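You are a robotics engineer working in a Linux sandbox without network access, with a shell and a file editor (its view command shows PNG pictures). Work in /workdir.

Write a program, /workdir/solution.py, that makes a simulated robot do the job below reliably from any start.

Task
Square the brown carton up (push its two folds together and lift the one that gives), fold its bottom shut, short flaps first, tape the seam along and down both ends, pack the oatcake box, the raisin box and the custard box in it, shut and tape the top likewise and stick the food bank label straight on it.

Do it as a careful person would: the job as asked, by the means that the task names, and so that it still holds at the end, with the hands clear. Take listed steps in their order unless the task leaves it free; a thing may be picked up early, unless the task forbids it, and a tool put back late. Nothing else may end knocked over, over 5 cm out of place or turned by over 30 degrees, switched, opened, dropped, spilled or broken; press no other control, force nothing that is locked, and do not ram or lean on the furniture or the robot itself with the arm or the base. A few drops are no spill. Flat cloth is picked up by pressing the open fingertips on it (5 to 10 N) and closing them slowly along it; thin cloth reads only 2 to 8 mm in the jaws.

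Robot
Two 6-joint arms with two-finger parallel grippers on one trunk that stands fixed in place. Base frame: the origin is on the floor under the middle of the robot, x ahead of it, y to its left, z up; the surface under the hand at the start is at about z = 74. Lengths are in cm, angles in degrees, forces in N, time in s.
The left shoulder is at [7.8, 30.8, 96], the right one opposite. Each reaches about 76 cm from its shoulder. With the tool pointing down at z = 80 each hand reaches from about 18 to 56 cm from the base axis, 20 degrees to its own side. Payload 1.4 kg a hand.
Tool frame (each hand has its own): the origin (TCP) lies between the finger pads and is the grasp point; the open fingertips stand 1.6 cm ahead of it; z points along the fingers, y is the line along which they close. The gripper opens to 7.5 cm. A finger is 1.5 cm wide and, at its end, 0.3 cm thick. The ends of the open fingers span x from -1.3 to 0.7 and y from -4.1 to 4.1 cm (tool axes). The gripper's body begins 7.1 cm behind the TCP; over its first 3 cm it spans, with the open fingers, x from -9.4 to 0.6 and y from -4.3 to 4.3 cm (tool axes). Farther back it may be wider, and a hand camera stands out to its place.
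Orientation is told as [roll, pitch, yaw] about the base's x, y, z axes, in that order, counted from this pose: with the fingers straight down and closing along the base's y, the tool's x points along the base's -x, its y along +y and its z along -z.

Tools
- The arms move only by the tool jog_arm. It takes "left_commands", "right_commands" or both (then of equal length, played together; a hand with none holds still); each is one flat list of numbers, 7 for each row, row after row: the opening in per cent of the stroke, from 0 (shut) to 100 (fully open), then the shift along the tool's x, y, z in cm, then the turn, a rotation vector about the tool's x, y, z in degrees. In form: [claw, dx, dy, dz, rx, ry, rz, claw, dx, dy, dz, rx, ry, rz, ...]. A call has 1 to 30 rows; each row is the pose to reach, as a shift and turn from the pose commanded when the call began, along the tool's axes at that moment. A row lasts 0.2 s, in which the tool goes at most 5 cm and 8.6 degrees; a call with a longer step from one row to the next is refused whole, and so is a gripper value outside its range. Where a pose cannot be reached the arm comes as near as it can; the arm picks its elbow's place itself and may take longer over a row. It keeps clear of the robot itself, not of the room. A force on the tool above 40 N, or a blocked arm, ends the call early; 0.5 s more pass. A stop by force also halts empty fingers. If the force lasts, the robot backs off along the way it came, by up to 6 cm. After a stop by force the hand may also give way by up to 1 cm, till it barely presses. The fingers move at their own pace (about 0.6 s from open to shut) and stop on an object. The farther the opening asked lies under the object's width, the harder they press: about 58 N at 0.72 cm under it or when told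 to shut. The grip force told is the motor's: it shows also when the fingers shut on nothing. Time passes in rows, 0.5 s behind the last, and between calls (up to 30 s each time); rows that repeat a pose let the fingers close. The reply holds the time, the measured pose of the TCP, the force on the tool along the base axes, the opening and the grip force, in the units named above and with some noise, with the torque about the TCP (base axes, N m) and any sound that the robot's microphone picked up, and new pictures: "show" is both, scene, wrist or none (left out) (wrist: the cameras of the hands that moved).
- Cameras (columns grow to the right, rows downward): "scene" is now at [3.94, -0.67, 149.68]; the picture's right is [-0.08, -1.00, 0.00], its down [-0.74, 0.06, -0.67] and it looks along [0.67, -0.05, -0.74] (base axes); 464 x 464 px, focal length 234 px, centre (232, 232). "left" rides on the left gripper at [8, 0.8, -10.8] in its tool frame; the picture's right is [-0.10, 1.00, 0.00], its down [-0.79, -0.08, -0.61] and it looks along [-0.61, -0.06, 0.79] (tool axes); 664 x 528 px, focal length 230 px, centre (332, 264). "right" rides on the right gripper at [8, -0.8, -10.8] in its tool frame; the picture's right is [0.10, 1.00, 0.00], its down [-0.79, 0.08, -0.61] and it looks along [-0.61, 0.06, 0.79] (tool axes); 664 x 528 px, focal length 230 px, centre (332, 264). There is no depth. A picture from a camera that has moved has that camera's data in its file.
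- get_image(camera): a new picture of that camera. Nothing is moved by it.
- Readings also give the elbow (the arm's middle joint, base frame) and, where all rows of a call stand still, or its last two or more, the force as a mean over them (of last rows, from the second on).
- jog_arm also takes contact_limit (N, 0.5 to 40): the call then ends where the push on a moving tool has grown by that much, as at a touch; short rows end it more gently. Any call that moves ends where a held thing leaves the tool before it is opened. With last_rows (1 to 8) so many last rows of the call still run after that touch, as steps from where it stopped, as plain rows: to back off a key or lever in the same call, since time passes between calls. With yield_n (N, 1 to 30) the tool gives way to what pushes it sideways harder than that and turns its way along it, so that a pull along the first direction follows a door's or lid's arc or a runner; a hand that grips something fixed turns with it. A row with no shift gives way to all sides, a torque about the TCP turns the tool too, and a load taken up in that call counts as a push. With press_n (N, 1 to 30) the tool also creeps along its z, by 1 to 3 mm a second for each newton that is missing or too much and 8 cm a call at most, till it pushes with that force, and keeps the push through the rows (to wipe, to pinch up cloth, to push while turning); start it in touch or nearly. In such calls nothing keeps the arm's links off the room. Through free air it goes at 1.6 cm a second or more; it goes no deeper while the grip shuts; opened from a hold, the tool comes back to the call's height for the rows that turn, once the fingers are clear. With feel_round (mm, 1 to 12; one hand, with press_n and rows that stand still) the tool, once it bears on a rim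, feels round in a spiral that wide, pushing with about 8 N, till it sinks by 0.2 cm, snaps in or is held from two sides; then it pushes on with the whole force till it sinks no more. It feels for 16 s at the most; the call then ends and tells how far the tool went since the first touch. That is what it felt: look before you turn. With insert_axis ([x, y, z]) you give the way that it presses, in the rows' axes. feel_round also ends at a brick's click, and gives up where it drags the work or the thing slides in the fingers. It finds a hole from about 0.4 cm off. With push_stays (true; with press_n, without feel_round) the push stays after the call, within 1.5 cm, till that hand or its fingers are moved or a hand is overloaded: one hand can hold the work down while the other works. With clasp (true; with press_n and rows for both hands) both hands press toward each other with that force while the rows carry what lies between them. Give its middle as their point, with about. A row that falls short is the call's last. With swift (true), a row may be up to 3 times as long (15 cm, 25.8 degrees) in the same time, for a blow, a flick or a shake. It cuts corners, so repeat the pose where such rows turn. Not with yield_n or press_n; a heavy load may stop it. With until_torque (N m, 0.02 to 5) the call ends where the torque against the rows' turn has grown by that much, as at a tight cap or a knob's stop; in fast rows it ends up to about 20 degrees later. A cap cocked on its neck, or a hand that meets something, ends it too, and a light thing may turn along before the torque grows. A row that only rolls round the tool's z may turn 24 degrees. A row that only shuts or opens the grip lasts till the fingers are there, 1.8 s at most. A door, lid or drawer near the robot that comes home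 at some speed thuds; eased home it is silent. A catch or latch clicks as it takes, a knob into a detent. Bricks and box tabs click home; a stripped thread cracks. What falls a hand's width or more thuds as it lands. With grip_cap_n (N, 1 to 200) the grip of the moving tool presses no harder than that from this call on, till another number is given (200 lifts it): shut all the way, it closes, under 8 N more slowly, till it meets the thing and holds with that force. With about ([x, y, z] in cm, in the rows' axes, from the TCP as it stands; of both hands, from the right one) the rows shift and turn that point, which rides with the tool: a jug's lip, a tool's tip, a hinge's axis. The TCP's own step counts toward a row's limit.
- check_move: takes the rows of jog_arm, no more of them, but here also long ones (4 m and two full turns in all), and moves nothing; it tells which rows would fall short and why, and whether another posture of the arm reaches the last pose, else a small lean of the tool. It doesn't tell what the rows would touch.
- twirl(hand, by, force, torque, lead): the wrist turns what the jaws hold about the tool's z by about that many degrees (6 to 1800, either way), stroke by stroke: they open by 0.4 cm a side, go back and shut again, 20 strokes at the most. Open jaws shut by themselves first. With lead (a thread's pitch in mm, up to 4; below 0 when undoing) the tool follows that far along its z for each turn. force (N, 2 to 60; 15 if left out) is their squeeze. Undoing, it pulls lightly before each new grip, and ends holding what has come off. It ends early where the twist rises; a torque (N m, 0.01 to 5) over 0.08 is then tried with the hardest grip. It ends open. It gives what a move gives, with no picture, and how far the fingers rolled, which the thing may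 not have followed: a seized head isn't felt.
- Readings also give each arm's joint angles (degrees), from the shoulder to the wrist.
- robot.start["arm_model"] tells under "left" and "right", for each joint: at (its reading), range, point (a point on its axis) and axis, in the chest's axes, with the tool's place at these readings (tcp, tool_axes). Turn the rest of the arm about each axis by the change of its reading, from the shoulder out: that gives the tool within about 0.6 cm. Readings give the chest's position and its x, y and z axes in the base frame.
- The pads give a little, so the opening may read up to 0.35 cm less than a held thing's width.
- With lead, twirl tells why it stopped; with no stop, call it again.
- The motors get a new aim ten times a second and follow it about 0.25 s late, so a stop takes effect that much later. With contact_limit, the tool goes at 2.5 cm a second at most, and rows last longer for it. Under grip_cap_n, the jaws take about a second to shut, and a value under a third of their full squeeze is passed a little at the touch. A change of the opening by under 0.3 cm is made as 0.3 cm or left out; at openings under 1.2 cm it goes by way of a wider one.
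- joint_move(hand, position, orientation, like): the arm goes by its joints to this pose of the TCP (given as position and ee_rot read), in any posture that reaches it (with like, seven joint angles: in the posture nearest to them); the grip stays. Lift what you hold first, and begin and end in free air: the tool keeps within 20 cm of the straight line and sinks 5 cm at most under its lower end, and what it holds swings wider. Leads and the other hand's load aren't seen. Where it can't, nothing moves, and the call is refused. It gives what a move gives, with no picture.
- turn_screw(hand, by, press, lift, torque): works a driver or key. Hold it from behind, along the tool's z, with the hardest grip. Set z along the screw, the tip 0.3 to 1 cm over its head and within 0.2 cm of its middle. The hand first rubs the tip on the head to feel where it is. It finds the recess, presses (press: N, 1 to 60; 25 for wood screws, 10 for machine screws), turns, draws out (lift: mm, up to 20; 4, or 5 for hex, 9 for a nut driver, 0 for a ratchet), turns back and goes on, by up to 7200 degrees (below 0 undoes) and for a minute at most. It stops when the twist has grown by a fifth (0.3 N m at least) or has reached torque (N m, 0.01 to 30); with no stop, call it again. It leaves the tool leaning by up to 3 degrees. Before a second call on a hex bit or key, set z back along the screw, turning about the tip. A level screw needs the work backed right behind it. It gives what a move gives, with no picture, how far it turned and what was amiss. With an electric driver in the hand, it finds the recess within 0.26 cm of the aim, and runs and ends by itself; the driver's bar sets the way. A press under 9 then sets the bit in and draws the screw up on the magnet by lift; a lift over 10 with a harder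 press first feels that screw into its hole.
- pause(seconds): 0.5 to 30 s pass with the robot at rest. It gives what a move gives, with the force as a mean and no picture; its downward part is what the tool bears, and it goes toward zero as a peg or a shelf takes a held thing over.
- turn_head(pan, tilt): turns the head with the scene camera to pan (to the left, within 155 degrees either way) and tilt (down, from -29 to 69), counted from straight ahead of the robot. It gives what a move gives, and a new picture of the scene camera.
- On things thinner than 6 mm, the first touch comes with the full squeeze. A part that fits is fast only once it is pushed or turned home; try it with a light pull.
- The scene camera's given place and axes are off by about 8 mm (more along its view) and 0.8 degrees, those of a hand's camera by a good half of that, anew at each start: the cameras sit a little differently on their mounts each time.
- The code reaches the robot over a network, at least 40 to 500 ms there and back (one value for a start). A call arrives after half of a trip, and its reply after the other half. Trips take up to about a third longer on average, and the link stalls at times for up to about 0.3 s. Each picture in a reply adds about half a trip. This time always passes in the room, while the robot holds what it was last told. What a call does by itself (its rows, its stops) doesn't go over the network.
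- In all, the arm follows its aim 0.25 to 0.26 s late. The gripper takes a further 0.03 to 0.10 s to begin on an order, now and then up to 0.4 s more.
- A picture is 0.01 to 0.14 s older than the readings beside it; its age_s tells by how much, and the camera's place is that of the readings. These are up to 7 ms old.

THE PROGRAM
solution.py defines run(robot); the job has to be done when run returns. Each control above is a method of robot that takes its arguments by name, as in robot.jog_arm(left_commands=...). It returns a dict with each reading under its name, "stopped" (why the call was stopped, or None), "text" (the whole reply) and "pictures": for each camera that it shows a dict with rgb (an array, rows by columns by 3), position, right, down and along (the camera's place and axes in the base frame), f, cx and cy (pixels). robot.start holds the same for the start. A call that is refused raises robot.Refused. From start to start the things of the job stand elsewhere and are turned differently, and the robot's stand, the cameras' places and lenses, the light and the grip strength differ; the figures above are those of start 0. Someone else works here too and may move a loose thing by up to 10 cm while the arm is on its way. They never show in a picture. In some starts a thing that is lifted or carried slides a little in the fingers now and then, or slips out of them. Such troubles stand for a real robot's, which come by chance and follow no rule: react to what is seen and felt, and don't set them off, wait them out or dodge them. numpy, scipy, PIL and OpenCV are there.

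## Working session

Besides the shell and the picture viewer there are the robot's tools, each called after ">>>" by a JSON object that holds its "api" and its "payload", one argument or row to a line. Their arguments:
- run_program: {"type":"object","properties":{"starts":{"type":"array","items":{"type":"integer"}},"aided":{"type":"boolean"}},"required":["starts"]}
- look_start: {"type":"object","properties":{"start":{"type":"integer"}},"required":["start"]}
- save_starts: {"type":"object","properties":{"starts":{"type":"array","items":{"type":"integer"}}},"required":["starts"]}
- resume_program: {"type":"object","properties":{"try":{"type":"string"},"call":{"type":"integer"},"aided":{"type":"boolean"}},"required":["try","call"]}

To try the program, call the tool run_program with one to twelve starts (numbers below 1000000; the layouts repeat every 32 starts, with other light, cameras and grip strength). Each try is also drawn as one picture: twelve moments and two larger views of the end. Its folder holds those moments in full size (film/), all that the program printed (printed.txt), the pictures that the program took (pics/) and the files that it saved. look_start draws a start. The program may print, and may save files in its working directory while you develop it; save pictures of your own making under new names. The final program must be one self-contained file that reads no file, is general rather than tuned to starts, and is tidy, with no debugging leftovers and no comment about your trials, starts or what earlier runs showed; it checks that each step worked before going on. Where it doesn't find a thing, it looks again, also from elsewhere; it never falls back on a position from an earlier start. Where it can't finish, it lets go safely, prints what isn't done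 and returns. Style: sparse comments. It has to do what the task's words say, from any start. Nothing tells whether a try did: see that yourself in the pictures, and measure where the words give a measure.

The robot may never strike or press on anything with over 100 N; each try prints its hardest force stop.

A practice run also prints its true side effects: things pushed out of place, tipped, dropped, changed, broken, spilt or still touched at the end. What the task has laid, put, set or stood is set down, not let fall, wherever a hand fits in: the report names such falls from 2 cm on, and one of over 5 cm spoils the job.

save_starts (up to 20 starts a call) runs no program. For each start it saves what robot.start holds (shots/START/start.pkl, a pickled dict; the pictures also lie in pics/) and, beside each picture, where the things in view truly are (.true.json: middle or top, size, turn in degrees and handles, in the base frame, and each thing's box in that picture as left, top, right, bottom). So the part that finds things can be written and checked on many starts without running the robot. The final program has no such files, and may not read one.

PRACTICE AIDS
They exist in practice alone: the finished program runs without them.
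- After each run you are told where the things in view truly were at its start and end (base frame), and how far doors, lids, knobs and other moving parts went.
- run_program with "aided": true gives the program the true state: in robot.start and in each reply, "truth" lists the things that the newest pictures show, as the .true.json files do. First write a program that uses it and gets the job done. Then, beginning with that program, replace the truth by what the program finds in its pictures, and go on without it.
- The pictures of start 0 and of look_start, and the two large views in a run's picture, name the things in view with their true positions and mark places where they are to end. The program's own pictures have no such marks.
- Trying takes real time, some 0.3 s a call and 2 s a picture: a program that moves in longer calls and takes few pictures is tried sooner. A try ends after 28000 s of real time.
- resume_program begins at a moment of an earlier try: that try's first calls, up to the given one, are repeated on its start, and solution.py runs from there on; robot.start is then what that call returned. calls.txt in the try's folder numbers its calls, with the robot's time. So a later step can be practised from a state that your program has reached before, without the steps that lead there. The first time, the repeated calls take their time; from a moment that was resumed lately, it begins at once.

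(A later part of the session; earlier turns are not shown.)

```bash
cd /workdir && cat src/poses.py
```

```text
# ---------------------------------------------------------------- the things, and the hands' poses on them

TABLE = 74.0
LONG, WIDE, WALL, FLAP = 11.2, 7.7, 10.1, 7.5
FLAT, TUBE, LYING = A(25.2, 37.4, 1.3), A(25.2, 22.8, 15.8), A(17.9, 22.8, 15.8)
UPTURNED, UPRIGHT = 17.7, 10.6
BOXES = {'oatcake box': A(13, 5.6, 4), 'raisin box': A(10, 5.4, 3.6), 'custard box': A(11, 5.5, 4.2)}
LABEL, FEEDER = A(11.4, 7.6, 7.5), A(11.8, 12, 7.5)
GUN_GRIP = frame(A(cos(60), 0, -sin(60)), A(1, 0, 1))
GUN_BALLS = np.array([[-4, 0, 0, 2.2], [0, 0, 0, 2.2], [4, 0, 0, 2.2], [12, 1, 0, 5.6], [17, -4, 0, 3.5], [22.5, -7.3, 0, 2]])


class Gun(Block):
    """The tape gun lying on its side, told by the middle of its handle."""

    def __init__(self, foot, yaw):
        super().__init__(foot, yaw, (0, 0, 0))

    def rim(self):
        return np.array([[*self.at(x, y, 2.9), r] for x, y, _, r in GUN_BALLS])

    def gap(self, s):
        return apart(self.rim(), s)


def carton_at(x, y, yaw, height):
    return Block((x, y, TABLE), yaw, (2 * WIDE + 0.4, 2 * LONG + 0.4, height))


def eased(hand, aim):
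    """The aim with the tool leant outward just as far as the arm needs."""
    axis = unit(np.cross(aim.p - A(6, 30 * SIDE[hand], 0), Z))
    leant = (aim.but(R=rotv(axis * tilt) @ aim.R) for tilt in range(0, 46, 3))
    return next((a for a in leant if a.joints(hand)[1] > 3), aim)


def box_aim(box, grasp, up=0, grip=None):
    """grasp: how far the jaws sit from the middle, and their pitch, side lean and turn on the box."""
    shift, pitch, side, turn = grasp
    W = box.W @ rotv(Z * turn)
    R = W @ rpy(side, pitch, 0)
    tcp = W @ A(shift, 0, box.size[2] - 0.7 - abs(side) / 40)
    return Aim(box.at(z=up), R, -R.T @ tcp, grip=grip)


def drag_aim(flat, hand, z, f=(0, 0, 0)):
    return eased(hand, Aim(flat.at(-2, 14 * SIDE[hand], z), lean(-40, 25) if hand == 'left' else lean(15, 15), f=f, grip=0))


def pin_aim(flat, x, z, f=(0, 0, 0)):
    """The left fingertip between the two layers at the near edge, x deep."""
    pitch = np.interp(flat.at(-12.6, 6)[0], [27, 32], [22, 30])
    return Aim(flat.at(x - 12.6, 6, z), flat.W @ rotv(-Y * pitch) @ rotv(-X * 10) @ lean(0, 0, -90), f=flat.W @ A(*f), grip=0)


def raise_aim(flat, floor, angle, out=0, f=0):
    """The right fingertip on the fold that gives, with its wall raised to an angle."""
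    up, r = np.interp(angle, [0, 20, 60, 90], [0, 0.8, 1.6, 0]), np.interp(angle, [60, 90], [15, 13.4])
    inward = A(0, sin(angle), cos(angle))
    p = A(np.interp(angle, [45, 100], [-10, 1.5]), -3.75 - r * cos(angle), floor + r * sin(angle))
    p -= inward * (0.35 + out) if angle > 60 else Y * out
    forward = np.interp(flat.at(-10, -18.7)[0], [30, 38], [0, 22])
    R = rotv(X * np.interp(angle, [0, 30, 80, 140], [48, 45, 25, 20])) @ lean(0, np.interp(angle, [30, 100], [forward, 2]))
    return Aim(flat.at(*p), flat.W @ R, TIP + A(0, 0.35 * up, -up), flat.W @ (Y if angle < 90 else inward) * f, 0)


def upend_aim(lying, spot, angle, pitch=None, depth=2.5, up=0.5, grip=0):
    """The right jaws round the upper near flap, with the carton tipped over its far edge by an angle."""
    k, length = np.interp(angle, [10, 55], [0, 1]), lying.size[0]
    W, pitch = rotv(Z * (lying.yaw * (1 - k) + spot.yaw * k)), pitch or np.clip(angle, 27, 84)
    edge = lying.at(length / 2) * (1 - k) + spot.at(-WIDE) * k
    R = rotv(Y * pitch) @ frame(A(cos(30), sin(30), 0), A(sin(30), -cos(30), 0))
    return Aim(edge + W @ rotv(Y * angle) @ A(depth - length, -1.5, 15.4) + Z * up, W @ R, TCP, grip=grip)


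def flap_axes(carton, hand, long, angle):
    """A folding flap's outward normal, and the way from its crease to its edge."""
    out = carton.W @ (-X if long else Y) * SIDE[hand]
    return np.array([out * cos(angle) + Z * sin(angle), Z * cos(angle) - out * sin(angle)])


def flap_aim(carton, hinge, hand, long, angle, out=0, push=0):
    s, axes = SIDE[hand], flap_axes(carton, hand, long, angle)
    if long:
        p = carton.at(-s * WIDE, 2 * s - 1, hinge) + A(0.5 + out, np.interp(angle, [30, 90], [6, 5.5])) @ axes
        R, at = lean(0, np.interp(carton.foot[0], [36, 39], [54, 60])) if s > 0 else lean(91, 57), TIP
    else:
        p = carton.at(0, s * LONG, hinge - 0.4) + A(0.3 + out, 5.5) @ axes
        R, at = lean(-s * 90, np.interp(angle, [0, 90, 135, 150], [50, 42, 28, 19])), TIP + X * 0.5 * (angle < 60)
    return Aim(p, carton.W @ R, at, -push * axes[0], 100 * (long and s > 0))


def hold_aim(carton, hinge, z, f=0):
    return Aim(carton.at(0, 6.5, hinge + z), carton.W @ lean(-90, 50), f=-Z * f, grip=80)


def swivel_aim(gun, up=0, grip=None):
    return eased('right', Aim(gun.at(2, 0, 2.9 + up), gun.W @ DOWN, TCP, grip=grip))


def gun_aim(gun, up=0, grip=100):
    return Aim(gun.at(2, 0, 2.9 + up), gun.W @ GUN_GRIP, TCP, grip=grip)


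def roller_aim(carton, hinge, roller, y, z, fy=0, fz=0):
    R = rotv(-X * 8) @ np.column_stack([-Z, -Y, -X]) @ rotv(-Z * 7) @ GUN_GRIP
    return Aim(carton.at(0, y, hinge + z), carton.W @ R, roller, carton.W @ A(0, fy, fz), 0)


def clasp_aim(centre, way, reach, hand, out=0, f=0, lift=0):
    """A shut fingertip on the wall whose normal heads `way` (the left hand's), or on the one opposite."""
    outward = SIDE[hand] * A(cos(way), sin(way), 0)
    return Aim(centre + outward * (reach + 0.4 + out), lean(-SIDE[hand] * 74, 40), TIP, -outward * f + Z * lift, 0)


def topple_aim(carton, edge, hand, angle, out=0, f=0):
    """A shut fingertip as a pivot on an end wall, with the carton tipped over its far edge by an angle."""
    s, k = SIDE[hand], np.interp(angle, [0, 40], [0, 1])
    W = rotv(Z * carton.yaw * (1 - k))
    p = carton.at(WIDE) * (1 - k) + edge * k + W @ rotv(Y * angle) @ A(-12.3, s * (LONG + 0.4 + out), 12)
    return Aim(p, W @ rotv(-Y * 12) @ rotv(-X * 42 * s) @ DOWN, f=-W @ Y * s * f, grip=0)


def feeder_aim(label, hand, by, f=0):
    return Aim(label.at(-3.3, 5 * SIDE[hand], 3.5) + X * by, lean(-32 * SIDE[hand] + label.yaw / 2, 52), f=X * f, grip=0)


def label_aim(label, hand, depth, up=0, grip=40, tilt=68):
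    return Aim(label.at(depth - 5.7, 0, 7.5 + up), label.W @ lean(0, tilt, 90 * SIDE[hand]), grip=grip)


def stick_aim(carton, hand, back, up, grip=0):
    s = SIDE[hand]
    return Aim(carton.at(0, s * (4 + back), UPRIGHT + 0.2 + up), carton.W @ lean(-90 * s, 55, 90 * s), grip=grip)


def rub_aim(carton, hand, x, y, up, f=0):
    s = SIDE[hand]
    return Aim(carton.at(x, s * y, UPRIGHT + 0.2 + up), carton.W @ lean(-90 * s, 40), f=-Z * f, grip=0)


def spacing(a, b):
    return min(a.gap(b.rim()), b.gap(a.rim()))


def blend(a, b, t):
    return Block(a.foot + (b.foot - a.foot) * t, a.yaw + (b.yaw - a.yaw) * t, a.size)
```

```bash
cd /workdir && sed -n 1,290p src/job.py
```

```text
# ---------------------------------------------------------------- the job

class Job(Body):
    def __init__(self, robot):
        super().__init__(robot)
        self.see = Eyes(self)
        self.table = Block((65, -10, TABLE - 10), 0, (90, 150, 10))
        self.things, self.packed = {}, []
        self.carton = self.gun_home = self.gun_left = None

    def blocks(self, *without):
        return [self.table] + [b for name, b in self.things.items() if name not in without]

    def slack(self, hand, aims, *without):
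        """The least room, in cm, that these aims leave to the joints' limits and to things not meant to be touched."""
        least = np.inf
        for aim in aims:
            q, margin = aim.joints(hand)
            if margin < 0:
                return margin - 10
            s = balls(hand, q, (aim.grip or 0) * 0.075)
            asked = balls(hand, q + give(hand, q, aim.p, aim.f)) if aim.f.any() else s
            least = min(least, margin / 3, off_plate(s), off_plate(asked), *(b.gap(s) for b in self.blocks(*without)[1:]))
        return least

    def go(self, left=None, right=None, **options):
        if not self.move(left, right, **options):
            raise Trouble('an arm was stopped')

    def one(self, hand, aims, **options):
        self.go(**{hand: aims}, **options)

    def both(self, aims, **options):
        self.go(*map(aims, HANDS), **options)

    def wait(self, seconds):
        self.take(self.robot.pause(seconds=seconds))

    def survey(self):
        self.rest()
        self.see.look()
        for name in BOXES:
            if name not in self.packed:
                self.things[name] = self.see.box(name)
        self.things['gun'] = self.see.gun()
        self.label = self.see.label()
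        self.things['feeder'] = Block(self.label.at(1.4), self.label.yaw, (14.2, 12, 7.6))

    def begin(self):
        self.rest()
        self.take(self.robot.turn_head(pan=0, tilt=69))
        self.edge, self.side = self.see.table()
        self.survey()
        self.things['carton'] = self.see.flat()

    def make_room(self):
        """Eases the label feeder back a little where it leaves the carton too little room."""
        label, by = self.label, min(58 - self.things['feeder'].corners()[:, 0].min(), 3.8)
        if by > 1.5:
            del self.things['feeder']
            self.travel(*(feeder_aim(label, h, -4).but(Z * 2) for h in HANDS))
            self.both(lambda h: feeder_aim(label, h, -1.5))
            self.steady(*HANDS)
            self.both(lambda h: feeder_aim(label, h, 0.4), step=0.6)
            touch = {h: self.arm[h].point()[0] - feeder_aim(label, h, 0).p[0] for h in HANDS}
            self.both(lambda h: [feeder_aim(label, h, touch[h] + d, 6) for d in (0, by)], step=0.5)
            note(self, 'feeder', 'food bank label')
            self.both(lambda h: [feeder_aim(label, h, by), feeder_aim(label, h, -4).but(Z * 2)], step=1.5)
            self.things['feeder'] = Block(label.at(1.4) + X * by, label.yaw, (14.2, 12, 7.6))
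            self.survey()
        limit = min(self.things['feeder'].corners()[:, 0]) - 15
        self.spot = carton_at(max(min(39, limit), self.edge + 9), -1, 0, UPTURNED + FLAP)

    # ------------------------------------------------------------ boxes

    def grasps(self, name, options):
        box = self.things[name]
        opening = (box.size[1] + 1.7) / 0.075
        rated = []
        for grasp in options:
            aims = [box_aim(box, grasp, up, opening) for up in (0, 5)]
            if min(aim.joints('left')[1] for aim in aims) > 3:
                room = min(self.slack('left', aims[:1], name), 0.5)
                rated.append((abs(grasp[0]) * 3 + abs(grasp[1]) / 2 + abs(grasp[2]) * 2 - room * 25, room, grasp))
        return [grasp for _, room, grasp in sorted(rated) if room > -0.8]

    def lift_box(self, name, grasp):
        box = self.things[name]
        opening = (box.size[1] + 1.7) / 0.075
        self.travel(box_aim(box, grasp, 5, opening))
        self.go(box_aim(box, grasp, 3.2))
        self.steady('left')
        self.go(box_aim(box, grasp), step=1)
        self.go(box_aim(box, grasp, grip=0), hold=5, grip_cap_n=12)
        if abs(self.left.width - box.size[1]) > 0.7:
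            raise Trouble(f'missed the {name}')
        del self.things[name]
        aim = self.left.aim
        along = aim.R.T @ box.W
        self.left.held = np.array([[*(aim.at + along @ A(x, 0, 2)), 3] for x in np.linspace(-1, 1, 3) * (box.size[0] / 2 - 2)])
        self.left.load = 1.2, aim.at
        self.go(box_aim(box, grasp, 5.5), step=2)

    def release(self, by):
        self.left.held = self.left.load = None
        self.go(self.left.aim.but(grip=min(100, (self.left.width + by) / 0.075)), hold=3)

    def parking(self, name, grasp, handy):
        """A free place at the left for a box held so; if handy, one where an upright hand can take it again."""
        box, level = self.things[name], (grasp[0], grasp[1], 0, grasp[3])
        others = self.blocks(name)[1:] + [Block((50, -16.5, TABLE), 0, (70, 80, 5))]
        places = [Block((x, y, TABLE), yaw, box.size) for x in np.arange(max(self.edge + 4.5, 27), 64, 1.5)
                  for y in np.arange(self.side - 4.5, 28, -1) for yaw in (0, 90, 180, -90)]
        for place in sorted(places, key=lambda b: b.foot[0] - b.foot[1] + abs(wrap(b.yaw - box.yaw)) / 40):
            rim = place.rim()
            if rim[:, 0].min() < self.edge + 1.5 or rim[:, 1].max() > self.side - 1.5 or min(b.gap(rim) for b in others) < 2.7:
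                continue
            slack = [self.slack('left', [box_aim(place, g, up, 97) for up in (0, 5.5)], name)
                     for g in (level, (0, 0, 0, 0), (0, 0, 0, 180))]
            if slack[0] > 0.5 and (not handy or max(slack[1:]) > 0.5):
                return place, level
        return None

    def park(self, name):
        options = [(shift, pitch, side, turn) for turn in (0, 180) for shift in (0, 2, -2)
                   for pitch in range(-50, 51, 10) for side in (0, 8, -8, 16, -16, 24, -24)]
        for handy, grasp in product((True, False), self.grasps(name, options)[:6]):
            found = self.parking(name, grasp, handy)
            if found:
                break
        else:
            return False
        place, level = found
        self.lift_box(name, grasp)
        self.travel(box_aim(place, level, 5.5))
        self.go([box_aim(place, level, 1.5), box_aim(place, level, -0.2)], step=1.2)
        self.release(1.7)
        self.things[name] = place
        self.go(box_aim(place, level, 5))
        return True

    def in_the_way(self):
        zone = Block((38, -14.5, TABLE), 0, (46, 80, 5))
        return [name for name in BOXES if name in self.things and zone.gap(self.things[name].rim()) < 0]

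    def clear_table(self):
        for _ in range(6):
            names = sorted(self.in_the_way(), key=lambda name: -self.things[name].foot[1])
            if not names:
                return
            if not any(self.park(name) for name in names):
                raise Trouble('no way to move the boxes aside')
            self.survey()

    # ------------------------------------------------------------ squaring up

    def opening_slack(self, flat):
        swept = Block(flat.at(0, 6), flat.yaw, (25.2, 49.4, 15))
        room = min(spacing(b, swept) for name, b in self.things.items() if name != 'carton')
        room = min(room, flat.at(-14, 6)[0] - self.edge, flat.corners()[:, 0].min() - self.edge + 2)
        if room < 0:
            return room - 3
        tube = Block(flat.at(0, 7.6), flat.yaw, TUBE)
        left = [pin_aim(flat, x, 0, (0, 0, -f)) for x, f in ((-1.6, 0), (-1.6, 11), (1, 22))]
        right = [raise_aim(flat, 0.2, a, out) for a, out in ((0, 2.5), (45, 0), (90, 0), (140, 0))]
        right += [upend_aim(tube, self.spot, 0, *more, grip=100) for more in ((45, -2.5), (27, 2.5, 0))]
        return min(room, self.slack('left', left, 'carton'), self.slack('right', right, 'carton'))

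    def flat_place(self, flat):
        places = [Block((x, y, TABLE), yaw, FLAT) for x in np.arange(35, 54, 1.0) for y in range(-26, -3, 2) for yaw in range(-20, 21, 5)]
        places.sort(key=lambda b: norm(b.foot - flat.foot) + abs(b.yaw - flat.yaw) / 6 + abs(b.yaw) / 4 + abs(b.foot[1] + 13) / 3)
        best = -np.inf, None
        for place in places:
            best = max(best, (self.opening_slack(place), place), key=lambda b: b[0])
            if best[0] > 1.5:
                break
        return best

    def drag(self, flat, place):
        self.travel(*(drag_aim(flat, h, 6) for h in HANDS))
        self.both(lambda h: drag_aim(flat, h, 0.2), step=1.5)
        z = {h: self.arm[h].point()[2] - TABLE for h in HANDS}
        way = [blend(flat, place, t) for t in np.linspace(0, 1, 5)]
        pull = {h: unit(drag_aim(place, h, 0).p - drag_aim(flat, h, 0).p + 1e-3) * 3 - Z * 6 for h in HANDS}
        self.both(lambda h: [drag_aim(flat, h, z[h], -Z * 6)] + [drag_aim(b, h, z[h], pull[h]) for b in way], step=1.2)
        self.both(lambda h: [drag_aim(place, h, z[h], -Z * 3), drag_aim(place, h, z[h]), drag_aim(place, h, 6)])
        self.things['carton'] = place

    def lay_out(self):
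        for _ in range(3):
            flat = self.things['carton']
            slack, place = self.flat_place(flat)
            if self.opening_slack(flat) > min(slack - 0.5, 0.7) and abs(flat.yaw) < 22:
                return
            self.drag(flat, place)
            self.survey()
            self.things['carton'] = self.see.flat()

    def pin(self, flat):
        """Gets the left fingertip onto the lower layer; returns the table's height as the right one reads it."""
        over = raise_aim(flat, 0, 0, 2.5)
        self.travel(pin_aim(flat, -1.6, 5), over.but(Z * 8))
        self.go(pin_aim(flat, -1.6, -0.8), over.but(-Z * 0.6), step=1.2)
        z, floor = (self.arm[h].point()[2] - TABLE for h in HANDS)
        self.go(pin_aim(flat, -1.6, z, (0, 0, -11)))
        bare, x = self.left.point()[2], 1.0
        for up in (0.6, 0.85, 0.4):
            self.go([pin_aim(flat, x - 2.5, z + up + 0.4), pin_aim(flat, x - 1.8, z + up)], step=0.6)
            self.steady('left', within=0.12)
            self.go(pin_aim(flat, x, z + up), step=0.5)
            self.go(pin_aim(flat, x, z + 0.35, (0, 0, -11)))
            note(self, 'pin', round(self.left.point()[2] - bare, 2))
            if 0.12 < self.left.point()[2] - bare < 0.55:
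                self.go(pin_aim(flat, x, z + 0.35, (3, 0, -22)))
                return floor
            self.go(pin_aim(flat, x, z + 1.2))
            x += 0.5
        raise Trouble('found no hold on the lower layer')

    def square(self):
        floor = self.pin(self.things['carton'])
        self.see.look()
        flat = self.see.flat()
        self.go(right=[raise_aim(flat, floor + 0.3, 0, out) for out in (2, -1)], step=0.6)
        self.go(right=[raise_aim(flat, floor, a, 0, 6) for a in (0, 3, 10, 20, 30, 45, 60)], step=1.2)
        bend = 136
        for _ in range(3):
            self.go(right=[raise_aim(flat, floor, a, 0, 4) for a in np.linspace(75, bend, 6)], step=1.2)
            note(self, 'bent')
            self.wait(8)
            self.go(right=[raise_aim(flat, floor, a, 1) for a in (bend - 10, 112, 100)] + [raise_aim(flat, floor, 88, 5)], step=1.5)
            self.see.look()
            tube, angle = self.see.tube(Block(flat.at(0, 7.6), flat.yaw, TUBE))
            note(self, 'rest', angle)
            if angle > 85:
                break
            bend = min(bend + (90 - angle) * 1.4, 152)
        self.things['carton'] = tube
        self.go(self.left.aim.but(f=(0, 0, 0)))
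        self.go(self.left.aim.but(flat.W @ A(-2.5, 1, 2)), self.right.aim.but((0, -3, 3)), step=1)
        self.go(self.left.aim.but(flat.W @ A(0, 5, 5)))

    def stand_up(self, lying, hinge):
        """Takes the lying carton by its upper near flap and stands it on the spot."""
        def aim(angle, *more, **changes):
            return upend_aim(lying, self.spot, angle, *more, **changes)

        self.travel(right=aim(0, 50, -3, grip=100).but((0, -3, 2)))
        self.go(right=[aim(0, 45, -2.5, 0, 100), aim(0, up=0, grip=100)], step=2)
        self.go(right=[aim(0, up=0, grip=45), aim(10, grip=32), aim(20, grip=20)], step=1.5)
        self.go(right=aim(20), hold=4, grip_cap_n=20)
        note(self, 'pinched', self.right.width)
        self.go(right=[aim(a) for a in range(27, 91, 9)], step=2, turn=3)
        note(self, 'stood')
        self.go(right=[aim(90, up=-0.2), aim(90, up=-0.2, grip=50)], step=1, hold=2)
        self.go(right=[aim(90, 70, -2.5, grip=70), aim(90, 55, -3.5, grip=70).but((-2, -5, 0))], step=1.5)
        self.hinge, self.things['carton'] = hinge, carton_at(*self.spot.foot[:2], 0, hinge + FLAP)
        self.find_carton(0)

    def upend(self):
        self.survey()
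        self.things['carton'] = self.see.tube(self.things['carton'])[0]
        self.stand_up(self.things['carton'], UPTURNED)

    def find_carton(self, flaps):
        self.survey()
        self.carton = self.things['carton'] = self.see.carton(self.things['carton'], self.hinge, flaps)

    # ------------------------------------------------------------ flaps

    def crease(self, long, steps):
        """Folds two opposite flaps through pairs of angles, matching each finger's push to how far it lags."""
        carton, hinge = self.carton, self.hinge

        def aim(h, angle, out=0, push=0):
            return flap_aim(carton, hinge, h, long, angle, out, push)

        self.travel(*(aim(h, 0, 3) for h in HANDS))
        self.both(lambda h: aim(h, 0, 1.5))
        self.steady(*HANDS)
        self.both(lambda h: aim(h, 0), step=1)
        push = dict.fromkeys(HANDS, 6.5 if long else 4.5)
        for step in steps:
            angle = dict(zip(HANDS, step))
            for _ in range(3):
                self.both(lambda h: aim(h, angle[h], 0, push[h]), step=1)
                lag = {h: flap_axes(carton, h, long, angle[h])[0] @ (self.arm[h].point(self.arm[h].aim.at) - self.arm[h].aim.p) for h in HANDS}
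                note(self, 'crease' if long else 'crs', step, A(*lag.values()), A(*push.values()))
```

```bash
cd /workdir && sed -n 290,540p src/job.py; cat src/fake.py src/dev.py src/main.py mk.py
```

```text
                note(self, 'crease' if long else 'crs', step, A(*lag.values()), A(*push.values()))
                for h in HANDS:
                    push[h] = 11 if angle[h] == 90 and long else np.clip(push[h] + 1.8 * lag[h], 2, 12)
                if all(lag[h] < 0.8 or angle[h] == 90 for h in HANDS):
                    break
        self.wait(4)
        to = steps[-1][0]
        self.both(lambda h: [aim(h, a, 1.5) for a in np.linspace(to - 12, to / 2, 5)], step=1.5)

    def fold(self):
        carton, hinge = self.carton, self.hinge
        self.crease(False, [(a, a) for a in (14, 24, 34, 46, 60, 75, 92, 110, 130, 146)])
        self.both(lambda h: flap_aim(carton, hinge, h, False, 50, 4), step=2)
        note(self, 'short')
        self.crease(True, [(14, 14), (22, 22), (30, 28), (40, 30), (52, 30), (66, 30), (80, 30), (90, 30),
                           (90, 40), (90, 52), (90, 66), (90, 80), (90, 90), (90, 90)])
        self.go(self.left.aim.but((0, 3, 4)), self.right.aim.but((-1, -6, 3)))
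        note(self, 'short')
        self.things['carton'] = carton_at(*carton.foot[:2], carton.yaw, hinge + 4.8)
        self.find_carton(53)

    def hold(self):
        carton, hinge = self.carton, self.hinge
        self.travel(hold_aim(carton, hinge, carton.size[2] - hinge + 3))
        self.steady('left')
        self.go([hold_aim(carton, hinge, min(z, carton.size[2] - hinge), f) for z, f in ((4, 0), (2, 3), (0.4, 8), (0.4, 13))], step=1)
        self.carton = self.things['carton'] = carton_at(*carton.foot[:2], carton.yaw, hinge + 0.3)
        note(self, 'held')

    # ------------------------------------------------------------ tape

    def swivel_gun(self, gun, to):
        self.travel(right=swivel_aim(gun, 8, 100))
        self.go(right=swivel_aim(gun), step=2)
        self.go(right=swivel_aim(gun, 0, 0), hold=3, grip_cap_n=200)
        self.go(right=[swivel_aim(blend(gun, to, t), 0.5) for t in (0, 0.5, 1)] + [swivel_aim(to)], step=1, turn=3)
        self.go(right=swivel_aim(to, 0, 100), hold=2)
        self.go(right=swivel_aim(to, 8))
        self.things['gun'] = to
        self.survey()

    def gun_slack(self, gun):
        return self.slack('right', [gun_aim(gun, up) for up in (0, 8)], 'gun')

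    def gun_station(self, gun):
        """The nearest place for the gun where the hand can take it the way it tapes with."""
        places = [Gun(gun.foot + (x, y, 0), yaw) for x, y, yaw in product(range(-10, 7, 2), range(-10, 11, 2), range(20, 61, 5))]
        others = self.blocks('gun')[1:] + [Block(self.spot.foot, 0, (40, 54, 10))]
        for place in sorted(places, key=lambda g: norm(g.at(9.5) - gun.at(9.5)) + abs(g.yaw - gun.yaw) / 6):
            if place.at(-9)[0] > self.edge and self.gun_slack(place) > 3.5 and min(b.gap(place.rim()) for b in others) > 2:
                return place
        raise Trouble('no place to take the tape gun from')

    def ready_gun(self):
        self.gun_home = self.gun_home or self.things['gun']
        for _ in range(2):
            if self.gun_slack(self.things['gun']) < 1:
                self.swivel_gun(self.things['gun'], self.gun_station(self.things['gun']))

    def take_gun(self):
        self.see.look()
        place = self.see.gun()
        self.travel(right=gun_aim(place, 8))
        self.go(right=gun_aim(place, 3.5))
        self.steady('right')
        note(self, 'gun', self.right.width, place.foot, place.yaw, self.right.q)
        self.go(right=gun_aim(place), step=1.2, show='wrist')
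        note(self, 'gun', self.right.width, self.right.force)
        self.go(right=gun_aim(place, grip=0), hold=4, grip_cap_n=200)
        note(self, 'gun', self.right.width)
        if not 1.5 < self.right.width < 3.6:
            raise Trouble('missed the tape gun')
        del self.things['gun']
        self.gun_left = place if self.gun_slack(place) > 3 else self.gun_station(place)
        self.right.held = np.column_stack([(GUN_BALLS[:, :3] - 2 * X) @ GUN_GRIP, GUN_BALLS[:, 3]])
        self.right.load = 4.5, GUN_GRIP.T @ X * 8
        self.go(right=gun_aim(place, 10, 0), step=2)

    def return_gun(self):
        place = self.gun_left
        self.travel(right=gun_aim(place, 9, 0), step=3, turn=6)
        self.go(right=[gun_aim(place, 3, 0), gun_aim(place, 0.3, 0)], step=1.2)
        self.right.held = self.right.load = None
        self.go(right=gun_aim(place, 0, 0), step=1)
        self.go(right=gun_aim(place), hold=3)
        self.things['gun'] = place
        self.go(right=gun_aim(place, 8), step=2)

    def run_tape(self):
        """Lays tape up the right end wall and along the seam to just past its middle."""
        carton, hinge = self.carton, self.hinge
        roller = (rotv(-Z * 7) @ GUN_GRIP).T @ A(20.5, -7.3, 0)

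        def aim(*more):
            return roller_aim(carton, hinge, roller, *more)

        def where():
            return carton.W.T @ (self.right.point(roller) - carton.at(z=hinge))

        self.travel(right=aim(-LONG - 6, -3), step=3, turn=6)
        self.steady('right')
        self.see.look()
        roller = self.see.roller(roller)
        self.go(right=aim(-LONG - 3.5, -5.5), step=1)
        self.steady('right')
        self.go(right=aim(-LONG + 0.3, -5.5), step=0.7, hold=1)
        wall = where()[1]
        note(self, 'wall', where())
        self.go(right=[aim(wall, -5.5, 4), aim(wall, -1, 4)], step=0.7)
        for z in np.arange(-0.4, 4.5, 0.6):
            self.go(right=aim(wall, z, 4), step=0.7)
            note(self, 'up', round(z, 1), where())
            if where()[1] > wall + 1.1:
                break
        else:
            raise Trouble('the roller did not get over the edge')
        top = where()[2]
        self.go(right=[aim(wall + 3, top, 0, -2), aim(wall + 2.2, top, 0, -4.5), aim(wall + 14.2, top, 0.5, -4.5)], step=0.7)
        note(self, 'top', where())
        self.go(right=[aim(wall + 14.2, top), aim(wall + 13, top + 4), aim(wall + 4, top + 6)], step=1.2)

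    def tape_half(self):
        self.ready_gun()
        self.hold()
        self.take_gun()
        self.run_tape()
        self.return_gun()
        self.go([hold_aim(self.carton, self.hinge, 0.4), hold_aim(self.carton, self.hinge, 5)], step=1.2)
        self.find_carton(90)

    # ------------------------------------------------------------ moving the carton

    def clasp(self, aim):
        """Brings both fingertips onto opposite walls; returns how far out of their aims they bear."""
        self.travel(*(aim(h, 3.5, 0).but(Z * 2.5) for h in HANDS))
        self.both(lambda h: aim(h, 1.5, 0), step=2)
        self.steady(*HANDS)
        self.both(lambda h: [aim(h, 0, 0), aim(h, -0.3, 4)], step=0.7)
        out = np.mean([(self.arm[h].point() - aim(h, 0, 0).p) @ (aim(h, 1, 0).p - aim(h, 0, 0).p) for h in HANDS])
        note(self, 'clasp', round(out, 2))
        return out

    def swing_carton(self, centre, way, reach, goal, to):
        """Holds two opposite walls between shut fingertips and moves their middle and their normal."""
        def aim(h, out, f, t=0, up=0):
            return clasp_aim(centre + (goal - centre) * t + Z * (self.hinge - 2.8 + up), way + (to - way) * t, reach, h, out, f, 0.7 * (f > 0))

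        out = self.clasp(aim)
        self.both(lambda h: [aim(h, out, 5.5)] + [aim(h, out, 5.5, t, 0.4) for t in np.linspace(0, 1, 9)] + [aim(h, out, 5.5, 1)], step=1)
        note(self, 'swung')
        self.both(lambda h: [aim(h, out, 0, 1), aim(h, 2, 0, 1), aim(h, 2.5, 0, 1, 3)], step=1)

    def turn_round(self):
        for reach, to in ((LONG, 135), (WIDE, 135), (LONG, 90)):
            carton = self.carton
            way = 90 + wrap(carton.yaw + (90 if reach == WIDE else 0), 180)
            self.swing_carton(carton.foot, way, reach, self.spot.foot, to)
            self.things['carton'] = carton_at(*self.spot.foot[:2], carton.yaw + to - way, carton.size[2])
            self.find_carton(90)

    def slide(self, x, y):
        carton = self.carton
        self.swing_carton(carton.foot, 90 + carton.yaw, LONG, A(x, y, TABLE), 90)
        self.things['carton'] = carton_at(x, y, 0, carton.size[2])

    def topple(self):
        """Lets the shut carton down on its far side, pivoting between two fingertips."""
        carton, edge = self.carton, self.spot.at(-6)

        def aim(h, out, f, angle=0):
            return topple_aim(carton, edge, h, angle, out, f)

        out = self.clasp(aim)
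        for a in (0, 20, 40, 55, 70, 90):
            self.both(lambda h: [aim(h, out, 6, b) for b in (max(a - 10, 0), a)], step=1, show='scene')
            note(self, 'toppled', a)
        self.both(lambda h: [aim(h, out, 0, 90), aim(h, 2, 0, 90), aim(h, 3.5, 0, 90).but(Z * 3)], step=1)
        self.things['carton'] = Block(edge + X * LYING[0] / 2, 0, LYING)

    def turn_upright(self):
        self.topple()
        self.survey()
        self.things['carton'] = self.see.lying(self.things['carton'])
        self.stand_up(self.things['carton'], UPRIGHT)

    # ------------------------------------------------------------ packing

    def pack(self, name):
        carton, size, count = self.carton, BOXES[name], len(self.packed)
        if count < 2:
            side, shift, yaw, floor = (-1, 1)[count], 0.5, -90, 0.7
            way = [(0, 2, 21, 0), (0, 2, 12, 0), (0, 2, 5.8, 0), (side * 3, -0.8, 5.8, 8), (side * 3.7, -0.8, 3, 12), (side * 4, 0, 2.2, 12), (side * 4, 0, floor + 0.2, 12)]
        else:
            side, shift, yaw, floor = 0, -2.2, 0, 4.7
            way = [(-1.2, 0, z, 0) for z in (21, 16, 12, 7, floor - 0.3)]
        options = [(shift, 0, 0, turn) for turn in (0, 180)]
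        if not self.grasps(name, options) and self.park(name):
            self.survey()
        if not self.grasps(name, options):
            raise Trouble(f'no hold on the {name}')
        grasp = self.grasps(name, options)[0]
        aims = []
        for x, y, z, tilt in way:
            aim = box_aim(Block(carton.at(x, y, z), carton.yaw + yaw, size), (shift, 0, 0, 0))
            aims.append(eased('left', aim.but(R=rotv(-carton.W @ Y * side * tilt) @ aim.R)))
        self.lift_box(name, grasp)
        self.travel(aims[0], step=3)
        self.steady('left')
        for aim in aims[1:]:
            self.go(aim, step=1.2, show='both')
            note(self, 'pack', name)
        self.release(1)
        self.go(aims[-2::-1], step=1.5)
        self.packed.append(name)
        self.find_carton(0)

    # ------------------------------------------------------------ label

    def stick_label(self):
        label, carton = self.label, self.carton
        hand, other = 'left', 'right'
        tilt = 55
        self.travel(**{hand: label_aim(label, hand, -4, 2, tilt=tilt)})
        self.one(hand, label_aim(label, hand, -1.5, tilt=tilt))
        self.steady(hand)
        self.one(hand, label_aim(label, hand, 1.5, tilt=tilt), step=1)
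        self.one(hand, label_aim(label, hand, 1.5, 1, 0, tilt), hold=6, grip_cap_n=15)
        note(self, 'pinch', 'food bank label')
        self.one(hand, [label_aim(label, hand, 1, 4, 0, tilt), label_aim(label, hand, -4, 13, 0, tilt)], step=1.5)
        note(self, 'peeled', 'food bank label')
        self.arm[hand].held = np.array([[0, -SIDE[hand] * 0, z, 4] for z in (4, 8.5)], float)
        self.travel(**{hand: stick_aim(carton, hand, -3, 11)})
        self.steady(hand)
        note(self, 'over', 'food bank label')
        self.arm[hand].held = None
        self.one(hand, [stick_aim(carton, hand, -9.7 * (1 - cos(a)), 0.6 + 9.7 * sin(a)) for a in (48, 36, 24, 12, 0)], step=0.8)
        note(self, 'laid', 'food bank label')
        self.travel(**{other: rub_aim(carton, other, 0, 4, 5)})
        self.one(other, [rub_aim(carton, other, 0, y, up, f) for y, up, f in ((3.8, 0, 0), (3.8, 0, 6), (3.8, 1, 0), (0.3, 1.5, 0), (0.3, 0, 0), (0.3, 0, 9))], step=1)
        self.one(hand, stick_aim(carton, hand, 0.3, 1.2, 20), hold=3)
        self.one(hand, [stick_aim(carton, hand, 4.5, 1.2, 20), stick_aim(carton, hand, 12, 6, 20)], step=0.8)
        note(self, 'free', 'food bank label')
        for y in (-3.8, 0, 3.8):
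            self.one(other, [rub_aim(carton, other, x, y, up, f) for x in (-2.2, 2.2) for up, f in ((1.5, 0), (0, 0), (0, 6), (0, 0), (1.5, 0))], step=1.5)
        self.one(other, rub_aim(carton, other, 0, 6, 6))
        self.survey()
        note(self, 'done', 'food bank label')


PTS = {'brown carton': (0, -7.7, 0), 'brown carton left wall': (11.2, 0, 0), 'brown carton right wall': (-11.2, 0, 0), 'brown carton back wall': (0, 7.7, 0)}
PIV = {f'brown carton {w} {e} flap': (u, v, s * h) for w, u, v, h in (('front', 0, -7.7, 5.1), ('back', 0, 7.7, 5.1), ('left', 11.2, 0, 4.7), ('right', -11.2, 0, 4.7)) for e, s in (('bottom', 1), ('top', -1))}
def true_carton(T):
    P = [(PTS[k], t['centre']) for k, t in T.items() if k in PTS] + [(PIV[k], t['pivot']) for k, t in T.items() if k in PIV]
    if len(P) < 4 and 'brown carton' in T and 'brown carton inside' in T:
        c, t = A(*T['brown carton']['centre']), A(*T['brown carton inside']['top']); u = A(cos(T['brown carton']['yaw']), sin(T['brown carton']['yaw']), 0)
        d = t - c; d -= u * (d @ u); best = None
        for s in (1, -1):
            R = Rot.align_vectors([u * s, d], [[1, 0, 0], [0, 7.6, 4.5]])[0].as_matrix()
            score = max(abs(R[2, 1]), abs(R[2, 2]))
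            if best is None or score > best[0]: best = score, R
        R = best[1]; return c + R[:, 1] * 7.7, R * [1, 1, -1]
    if len(P) < 3: return None
    a, b = np.array([p[0] for p in P]) * [1, 1, -1], np.array([p[1] for p in P])
    R = Rot.align_vectors(b - b.mean(0), a - a.mean(0))[0].as_matrix()
    return b.mean(0) - R @ a.mean(0), R * [1, 1, -1]
class Truth:
    def __init__(s, job): s.job, s.T, s.n = job, {t['name']: t for t in job.robot.start.get('truth', [])}, 0
    def look(s):
        r = s.job.robot.get_image(camera='scene'); s.new = {t['name']: t for t in r.get('truth', [])}; s.T.update(s.new)
        s.pic = r.get('pictures', {}).get('scene')
    def keep(s, kind, *args):
        if DRY: return
        s.n += 1
        pickle.dump(dict(pic=s.pic, kind=kind, args=plain(args), T=s.new, arms={h: (a.p, a.R, a.width) for h, a in s.job.arm.items()}), open(f'look_{s.job.last["t"]:06.1f}_{kind}.pkl', 'wb'))
    def table(s):
        s.look(); s.keep('table'); c = s.T['brown carton']
        return min(c['centre'][0] - 17, s.T['oatcake box']['centre'][0] - 6), 47
    def box(s, name): t = s.T[name]; return s.job.things.get(name) if DRY and name in s.job.things else Block((*t['centre'][:2], TABLE), t['yaw'], BOXES[name])
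    def gun(s):
        t = s.T.get('red tape gun') or dict(handles=[(44, -55)], yaw=10)
        if DRY and hasattr(s, 'g'): return s.g
        return Gun((*t['handles'][0][:2], TABLE), t['yaw'] + 10)
    def label(s): t = s.T['food bank label']; return s.job.label if t['centre'][2] > 83 else Block((*t['centre'][:2], TABLE), t['yaw'] + 90, LABEL)
    def flat(s):
        if DRY and 'carton' in s.job.things: return s.job.things['carton']
        s.keep('flat'); t = s.T['brown carton']; yaw = t['yaw'] + 90
        return Block(A(*t['centre'][:2], TABLE) - rotv(Z * yaw) @ Y * 7.55, yaw, FLAT)
    def tube(s, guess):
        if DRY: return guess, 90
        s.keep('tube', guess); t = s.T['brown carton']
        return Block((*t['centre'][:2], TABLE), t['yaw'] + 90, TUBE), s.T['brown carton left wall']['now']
    def carton(s, guess, hinge, flaps):
        height = hinge + max(FLAP * cos(flaps), 0.3)
        if DRY: return carton_at(*guess.foot[:2], wrap(guess.yaw, 180), height)
        s.keep('carton', guess, hinge, flaps); c, R = true_carton(s.new)
        print('   carton', c, round(wrap(heading(R[:, 0]) - 90)), 'up', R[2, 2].round(2), flapstr(s.new))
        if abs(R[2, 2]) < 0.95: raise Trouble('carton not standing')
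        return carton_at(c[0], c[1], wrap(heading(R[:, 0]) - 90, 180), height)
    def lying(s, guess):
        if DRY: return guess
        s.keep('lying', guess); c, R = true_carton(s.new)
        print('   lying', c, round(wrap(heading(R[:, 0]) - 90)), 'up', R[2, 1].round(2), flapstr(s.new))
        if abs(R[2, 1]) < 0.95: raise Trouble('carton not lying')
        return Block((*(c - X * 3.6)[:2], TABLE), wrap(heading(R[:, 0]) - 90, 180), guess.size)
    def roller(s, guess):
        s.keep('roller', guess); t = s.new.get('red tape gun')
        if DRY or not t: return guess
        arm = s.job.right; h = A(*t['handles'][0]); x = unit(A(*t['centre']) - h); y = unit(np.cross(arm.R @ GUN_GRIP.T @ Z, x))
        r = arm.R.T @ (h + 22.5 * x - 7.3 * y - arm.p); print('   roller off', arm.R @ (r - guess))
        return r
Eyes = Truth
import pickle, base64, sys, time
np.set_printoptions(precision=1, suppress=True, linewidth=200)
DRY = False
QUIET = set()
KNOWN = ('t:', 'left_', 'right_', 'chest', 'head', 'left joints', 'right joints', 'stops so far')
def flapstr(T): return ' '.join(''.join(w[0] for w in n.split()[2:]) + f"={t['now']:.0f}" for n, t in sorted(T.items()) if 'now' in t and abs(t['now']) > 1.5 and n.split()[2:] not in (['back', 'wall'], ['right', 'wall']))
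FULL = open('full.txt', 'w')
def out(s, loud=True):
    s = s.replace('  ', ' ').replace('[ ', '['); FULL.write(s + '\n'); FULL.flush()
    if loud: print(s)
def note(b, tag, *more):
    T = {t['name']: t for t in b.last.get('truth', [])}
    s = f"[{tag} t{b.last['t']:.0f}] " + ' '.join(f"{T[m]['centre']} y{T[m]['yaw']:.0f} t{T[m]['tilt']}" if isinstance(m, str) and m in T else str(m) for m in more)
    for h, a in b.arm.items():
        if norm(a.aim.p - REST[h].p) > 1: s += f" {h[0].upper()}e{a.point(a.aim.at) - a.aim.p}"
    out(s + ' ' + flapstr(T), tag in LOUD)
LOUD = ()
_take = Body.take
def take(s, reply):
    for l in reply['text'].split('\n'):
        if l and not l.startswith(KNOWN): out(f"   ! t{reply['t']:.0f} " + l[:200], 'heard' not in l or 'thud' in l)
    return _take(s, reply)
Body.take = take
def plain(v):
    if isinstance(v, dict): return {k: plain(x) for k, x in v.items()}
    if isinstance(v, (list, tuple)): return type(v)(plain(x) for x in v)
    if type(v).__name__ in globals() and hasattr(v, '__dict__'): return {'__class': type(v).__name__, **plain({k: x for k, x in vars(v).items() if k not in ('job', 'pic', 'robot', 'last', 'left', 'right') and not k.startswith('_')})}
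    return v
def build(v):
        d = {k: build(x) for k, x in v.items() if k != '__class'}
        if '__class' in v:
            o = object.__new__(globals()[v['__class']]); o.__dict__.update(d); return o
        return d
    if isinstance(v, (list, tuple)): return type(v)(build(x) for x in v)
    return v
def checkpoint(b, tag):
    if not DRY: pickle.dump((b.last['t'], plain(b), {k: v for k, v in b.last.items() if k != 'pictures'}), open(f'ck_{tag}.pkl', 'wb'))
def restore(b):
    old = build(pickle.loads(base64.b64decode(RESUME))[1]); see = b.see
    vars(see).update(vars(old.see)); vars(b).update(vars(old)); b.see = see
    b.left, b.right = b.arm['left'], b.arm['right']
    b.take(b.robot.start)
STAGES = [('begin', 'begin'), ('clear', 'clear_table'), ('room', 'make_room'), ('lay', 'lay_out'), ('square', 'square'), ('upend', 'upend'), ('fold1', 'fold'), ('tape1', 'tape_half'), ('turn1', 'turn_round'),
          ('tape2', 'tape_half'), ('flip', 'turn_upright'), ('pack1', 'pack', 'oatcake box'), ('pack2', 'pack', 'raisin box'), ('pack3', 'pack', 'custard box'),
          ('fold2', 'fold'), ('tape3', 'tape_half'), ('turn2', 'turn_round'), ('tape4', 'tape_half'), ('label', 'stick_label')]
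def run(robot):
    b = Job(robot); stages = STAGES
    if RESUME:
        restore(b); stages = STAGES[[s[0] for s in STAGES].index(STAGE) + 1:]
    for tag, f, *args in stages:
        try: getattr(b, f)(*args)
        except Trouble as e: print('TROUBLE', tag, e, b.last['t']); return
        print(tag, b.last['t']); checkpoint(b, tag)
        if tag == UNTIL: return
import sys,glob,os,pickle,base64,subprocess
# mk.py [RUN@tag] [until=tag] [loud=a,b] [files...]
os.chdir('/workdir'); extra="RESUME = None\n"; opt=dict(until='',loud=''); files=[]
for a in sys.argv[1:]:
    if '@' in a:
        run,tag=a.split('@'); d=[r for r in sorted(glob.glob('runs/*')) if os.path.basename(r).startswith(run)][0]
        raw=open(f'{d}/ck_{tag}.pkl','rb').read(); t=pickle.loads(raw)[0]
        calls=[l.split() for l in open(d+'/calls.txt') if l[0].isdigit()]
        n=min(calls,key=lambda c:abs(float(c[1])-t)); print('resume',os.path.basename(d),'call',n,t)
        extra=f"RESUME = {base64.b64encode(raw).decode()!r}\nSTAGE = {tag!r}\n"
    elif '=' in a: k,v=a.split('='); opt[k]=v
    else: files.append(a)
open('solution.py','w').write(''.join(open(f'src/{f}.py').read() for f in ['kin','bot','poses','dev','fake','job','main']+files)+extra+f"UNTIL = {opt['until']!r}\nLOUD = {tuple(opt['loud'].split(','))!r}\n")
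subprocess.run(['python3','-m','py_compile','solution.py']); subprocess.run(['date'])
```

```bash
cd /workdir && ls runs | tail -8; cat runs/066*/full.txt | cut -c1-220; ls runs/066*; ls runs/066*/film
```

```text
059_start17
060_start27
061_start27
062_start27
063_start27
064_start27
065_start27
066_start27
[crs t174] (14, 14) [-0.3 -0.4] [4.5 4.5] Le[0.1 -0.4 0.4] Re[-0.  0.5 0.2] lbf=16 lw=91 rbf=17
[crs t174] (24, 24) [0.1 -0. ] [3.9 3.8] Le[0.1 0. 0.3] Re[0.1 0. 0.1] lbf=21 lw=91 rbf=23
[crs t175] (34, 34) [0.2 0. ] [4.1 3.7] Le[0. 0. 0.3] Re[0.1 0. 0.1] lbf=30 lw=91 rbf=31
[crs t176] (46, 46) [0. 0.1] [4.5 3.8] Le[0.1 -0.2 0.2] Re[0.1 0. 0.2] lbf=42 lw=91 rbf=41
[crs t177] (60, 60) [0.2 0.3] [4.5 3.9] Le[0.1 -0.4 0.5] Re[0.1 0.4 0.6] lbf=57 lw=91 rbf=54
[crs t178] (75, 75) [0.3 0.2] [4.8 4.4] Le[0.1 -0.4 0.4] Re[0.1 0.5 0.3] lbf=74 lw=91 rbf=73
[crs t180] (92, 92) [-0.1 -0.3] [5.3 4.7] Le[0.1 -0.1 -0.1] Re[0.  0.1 -0.3] lbf=98 lw=91 rbf=96
[crs t180] (110, 110) [-0.3 -0.3] [5.1 4.2] Le[-0.1 0.3 -0.2] Re[-0.4 -0.1 -0.3] lbf=121 lw=91 rbf=117
[crs t182] (130, 130) [-0.2 -0.2] [4.5 3.7] Le[-0.1 0.4 -0. ] Re[-0.2 -0.2 -0.1] lbf=140 lw=91 rbf=137
[crs t183] (146, 146) [-0.4 -0.2] [4.1 3.3] Le[-0.2 0.4 -0.2] Re[-0.2 -0.2 -0. ] lbf=158 lw=91 rbf=152
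[short t191] Le[0.1 0.1 -0.3] Re[-0.1 0. -0.4] lbf=93 lw=91 rbf=90
[crease t202] (14, 14) [-0.2 -0.6] [6.5 6.5] Le[0.3 -0.2 0.4] Re[-0.6 0. -0.1] bbf=16 fbf=15 lbf=93 lw=92 rbf=90
[crease t203] (22, 22) [0.1 0. ] [6.2 5.3] Le[-0. -0.4 0.2] Re[0. -0.  0.1] bbf=18 fbf=20 lbf=93 lw=92 rbf=90
[crease t204] (30, 28) [0.2 0.4] [6.3 5.4] Le[-0.2 -0.5 0.1] Re[0.3 -0.  0.1] bbf=20 fbf=26 lbf=93 lw=92 rbf=90
[crease t205] (40, 30) [0.2 0.4] [6.7 6.1] Le[-0.2 -0.4 0.1] Re[0.4 -0.  0.2] bbf=21 fbf=36 lbf=93 lw=92 rbf=90
[crease t206] (52, 30) [0.1 0.2] [7.1 6.8] Le[-0.2 -0.5 -0. ] Re[0.2 -0.  0.1] bbf=22 fbf=52 ftf=2 lbf=93 lw=92 rbf=90
[crease t207] (66, 30) [-0.2 -0.2] [7.3 7.2] Le[-0.4 -0.6 -0.4] Re[-0.3 0.  0. ] bbf=24 fbf=73 ftf=3 lbf=93 lw=92 rbf=90
[crease t208] (80, 30) [-0.8 -2.4] [6.9 6.8] Le[-0.2 0.3 -0.8] Re[-2.3 -0.2 -0.9] bbf=11 btf=-2 fbf=90 ftf=3 lbf=93 lw=92 rbf=90
[crease t210] (90, 30) [-0. -2.1] [5.5 2.4] Le[-0.  0.1 -0. ] Re[-2. -0.1 -0.8] bbf=9 fbf=90 lbf=93 lw=92 rbf=90
[crease t211] (90, 40) [-0.2 -1.5] [11. 2.] Le[-0.1 0.2 -0.2] Re[-1.1 -0. -1. ] bbf=9 fbf=90 lbf=93 lw=92 rbf=90
[crease t212] (90, 52) [-0.2 -0.6] [11. 2.] Le[-0.1 0.2 -0.2] Re[-0.4 -0.1 -0.5] bbf=12 fbf=90 lbf=93 lw=92 rbf=90
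[crease t213] (90, 66) [-0.2 0.7] [11. 2.] Le[-0.1 0.2 -0.2] Re[0.2 -0.  0.7] bbf=14 fbf=90 lbf=93 lw=92 rbf=90
[crease t214] (90, 80) [-0.2 2.1] [11.  3.3] Le[-0.1 0.3 -0.2] Re[0.5 0. 2. ] bbf=16 fbf=90 lbf=93 lw=92 rbf=90
[crease t215] (90, 80) [-0.2 1.9] [11. 7.] Le[-0.1 0.3 -0.2] Re[0.4 -0.  1.9] bbf=17 fbf=90 lbf=93 lw=92 rbf=90
[crease t216] (90, 80) [-0.2 1.7] [11. 10.5] Le[-0.1 0.3 -0.2] Re[0.3 -0.1 1.7] bbf=17 fbf=90 lbf=93 lw=92 rbf=90
[crease t217] (90, 90) [-0.2 2.4] [11. 12.] Le[-0.1 0.2 -0.2] Re[0.3 -0.2 2.4] bbf=18 fbf=90 lbf=93 lw=92 rbf=90
[crease t218] (90, 90) [-0.2 2.4] [11. 11.] Le[-0.1 0.2 -0.2] Re[0.3 -0.1 2.4] bbf=18 fbf=90 lbf=93 lw=92 rbf=90
[short t226] Le[0.  0. -0.1] Re[-0. -0. -0.3] bbf=9 fbf=52 ftf=2 lbf=93 lw=90 rbf=90
[held t273] Le[-1.4 0.2 -0.2] bbf=9 fbf=90 lbf=94 lw=90 rbf=90
[gun t280] 7.47 [51.4 -50.4 74. ] 79.0 [-34.9 86.  13.8 93.4 62.8 62.9] Le[-1.5 0.2 -0.2] Re[-0.2 0.2 -1.9] bbf=9 fbf=90 lbf=94 lw=90 rbf=90
[gun t281] 7.47 [2.2 -2.1 0.1] Le[-1.5 0.2 -0.2] Re[-0.9 0.7 -0.5] bbf=9 fbf=90 lbf=94 rbf=90
[gun t283] 2.18 Le[-1.5 0.2 -0.2] Re[-0.5 0.6 -0.7] bbf=9 fbf=90 lbf=94 rbf=90
[wall t300] [0. -15.1 -6.4] Le[-1.6 0.2 -0.2] Re[-1. -4.1 -0.9] bbf=9 fbf=90 ftf=7 lbf=99 rbf=90
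[up t304] -0.4 [0.3 -14.1 -0.3] Le[-1.6 0.2 -0.2] Re[0.5 0.9 0.1] bbf=9 fbf=90 ftf=7 lbf=98 rbf=90
[up t305] 0.2 [0.7 -13.4  1. ] Le[-1.6 0.2 -0.2] Re[1.1 1.5 0.8] bbf=9 fbf=90 ftf=8 lbf=98 rbf=90
[top t310] [-1.7 -11.9 -1.1] Le[-1.6 0.2 -0.2] Re[-4.2 -10.4 -2.1] bbf=9 fbf=90 ftf=8 lbf=96 rbf=90
calls.txt
ck_fold1.pkl
film
film.png
full.txt
look_0231.2_carton.pkl
look_0293.6_roller.pkl
look_0334.2_carton.pkl
pics
printed.txt
solution.py
00_159s.png
01_178s.png
02_189s.png
03_211s.png
04_231s.png
05_246s.png
06_262s.png
07_262s.png
08_291s.png
09_310s.png
10_329s.png
11_334s.png
```

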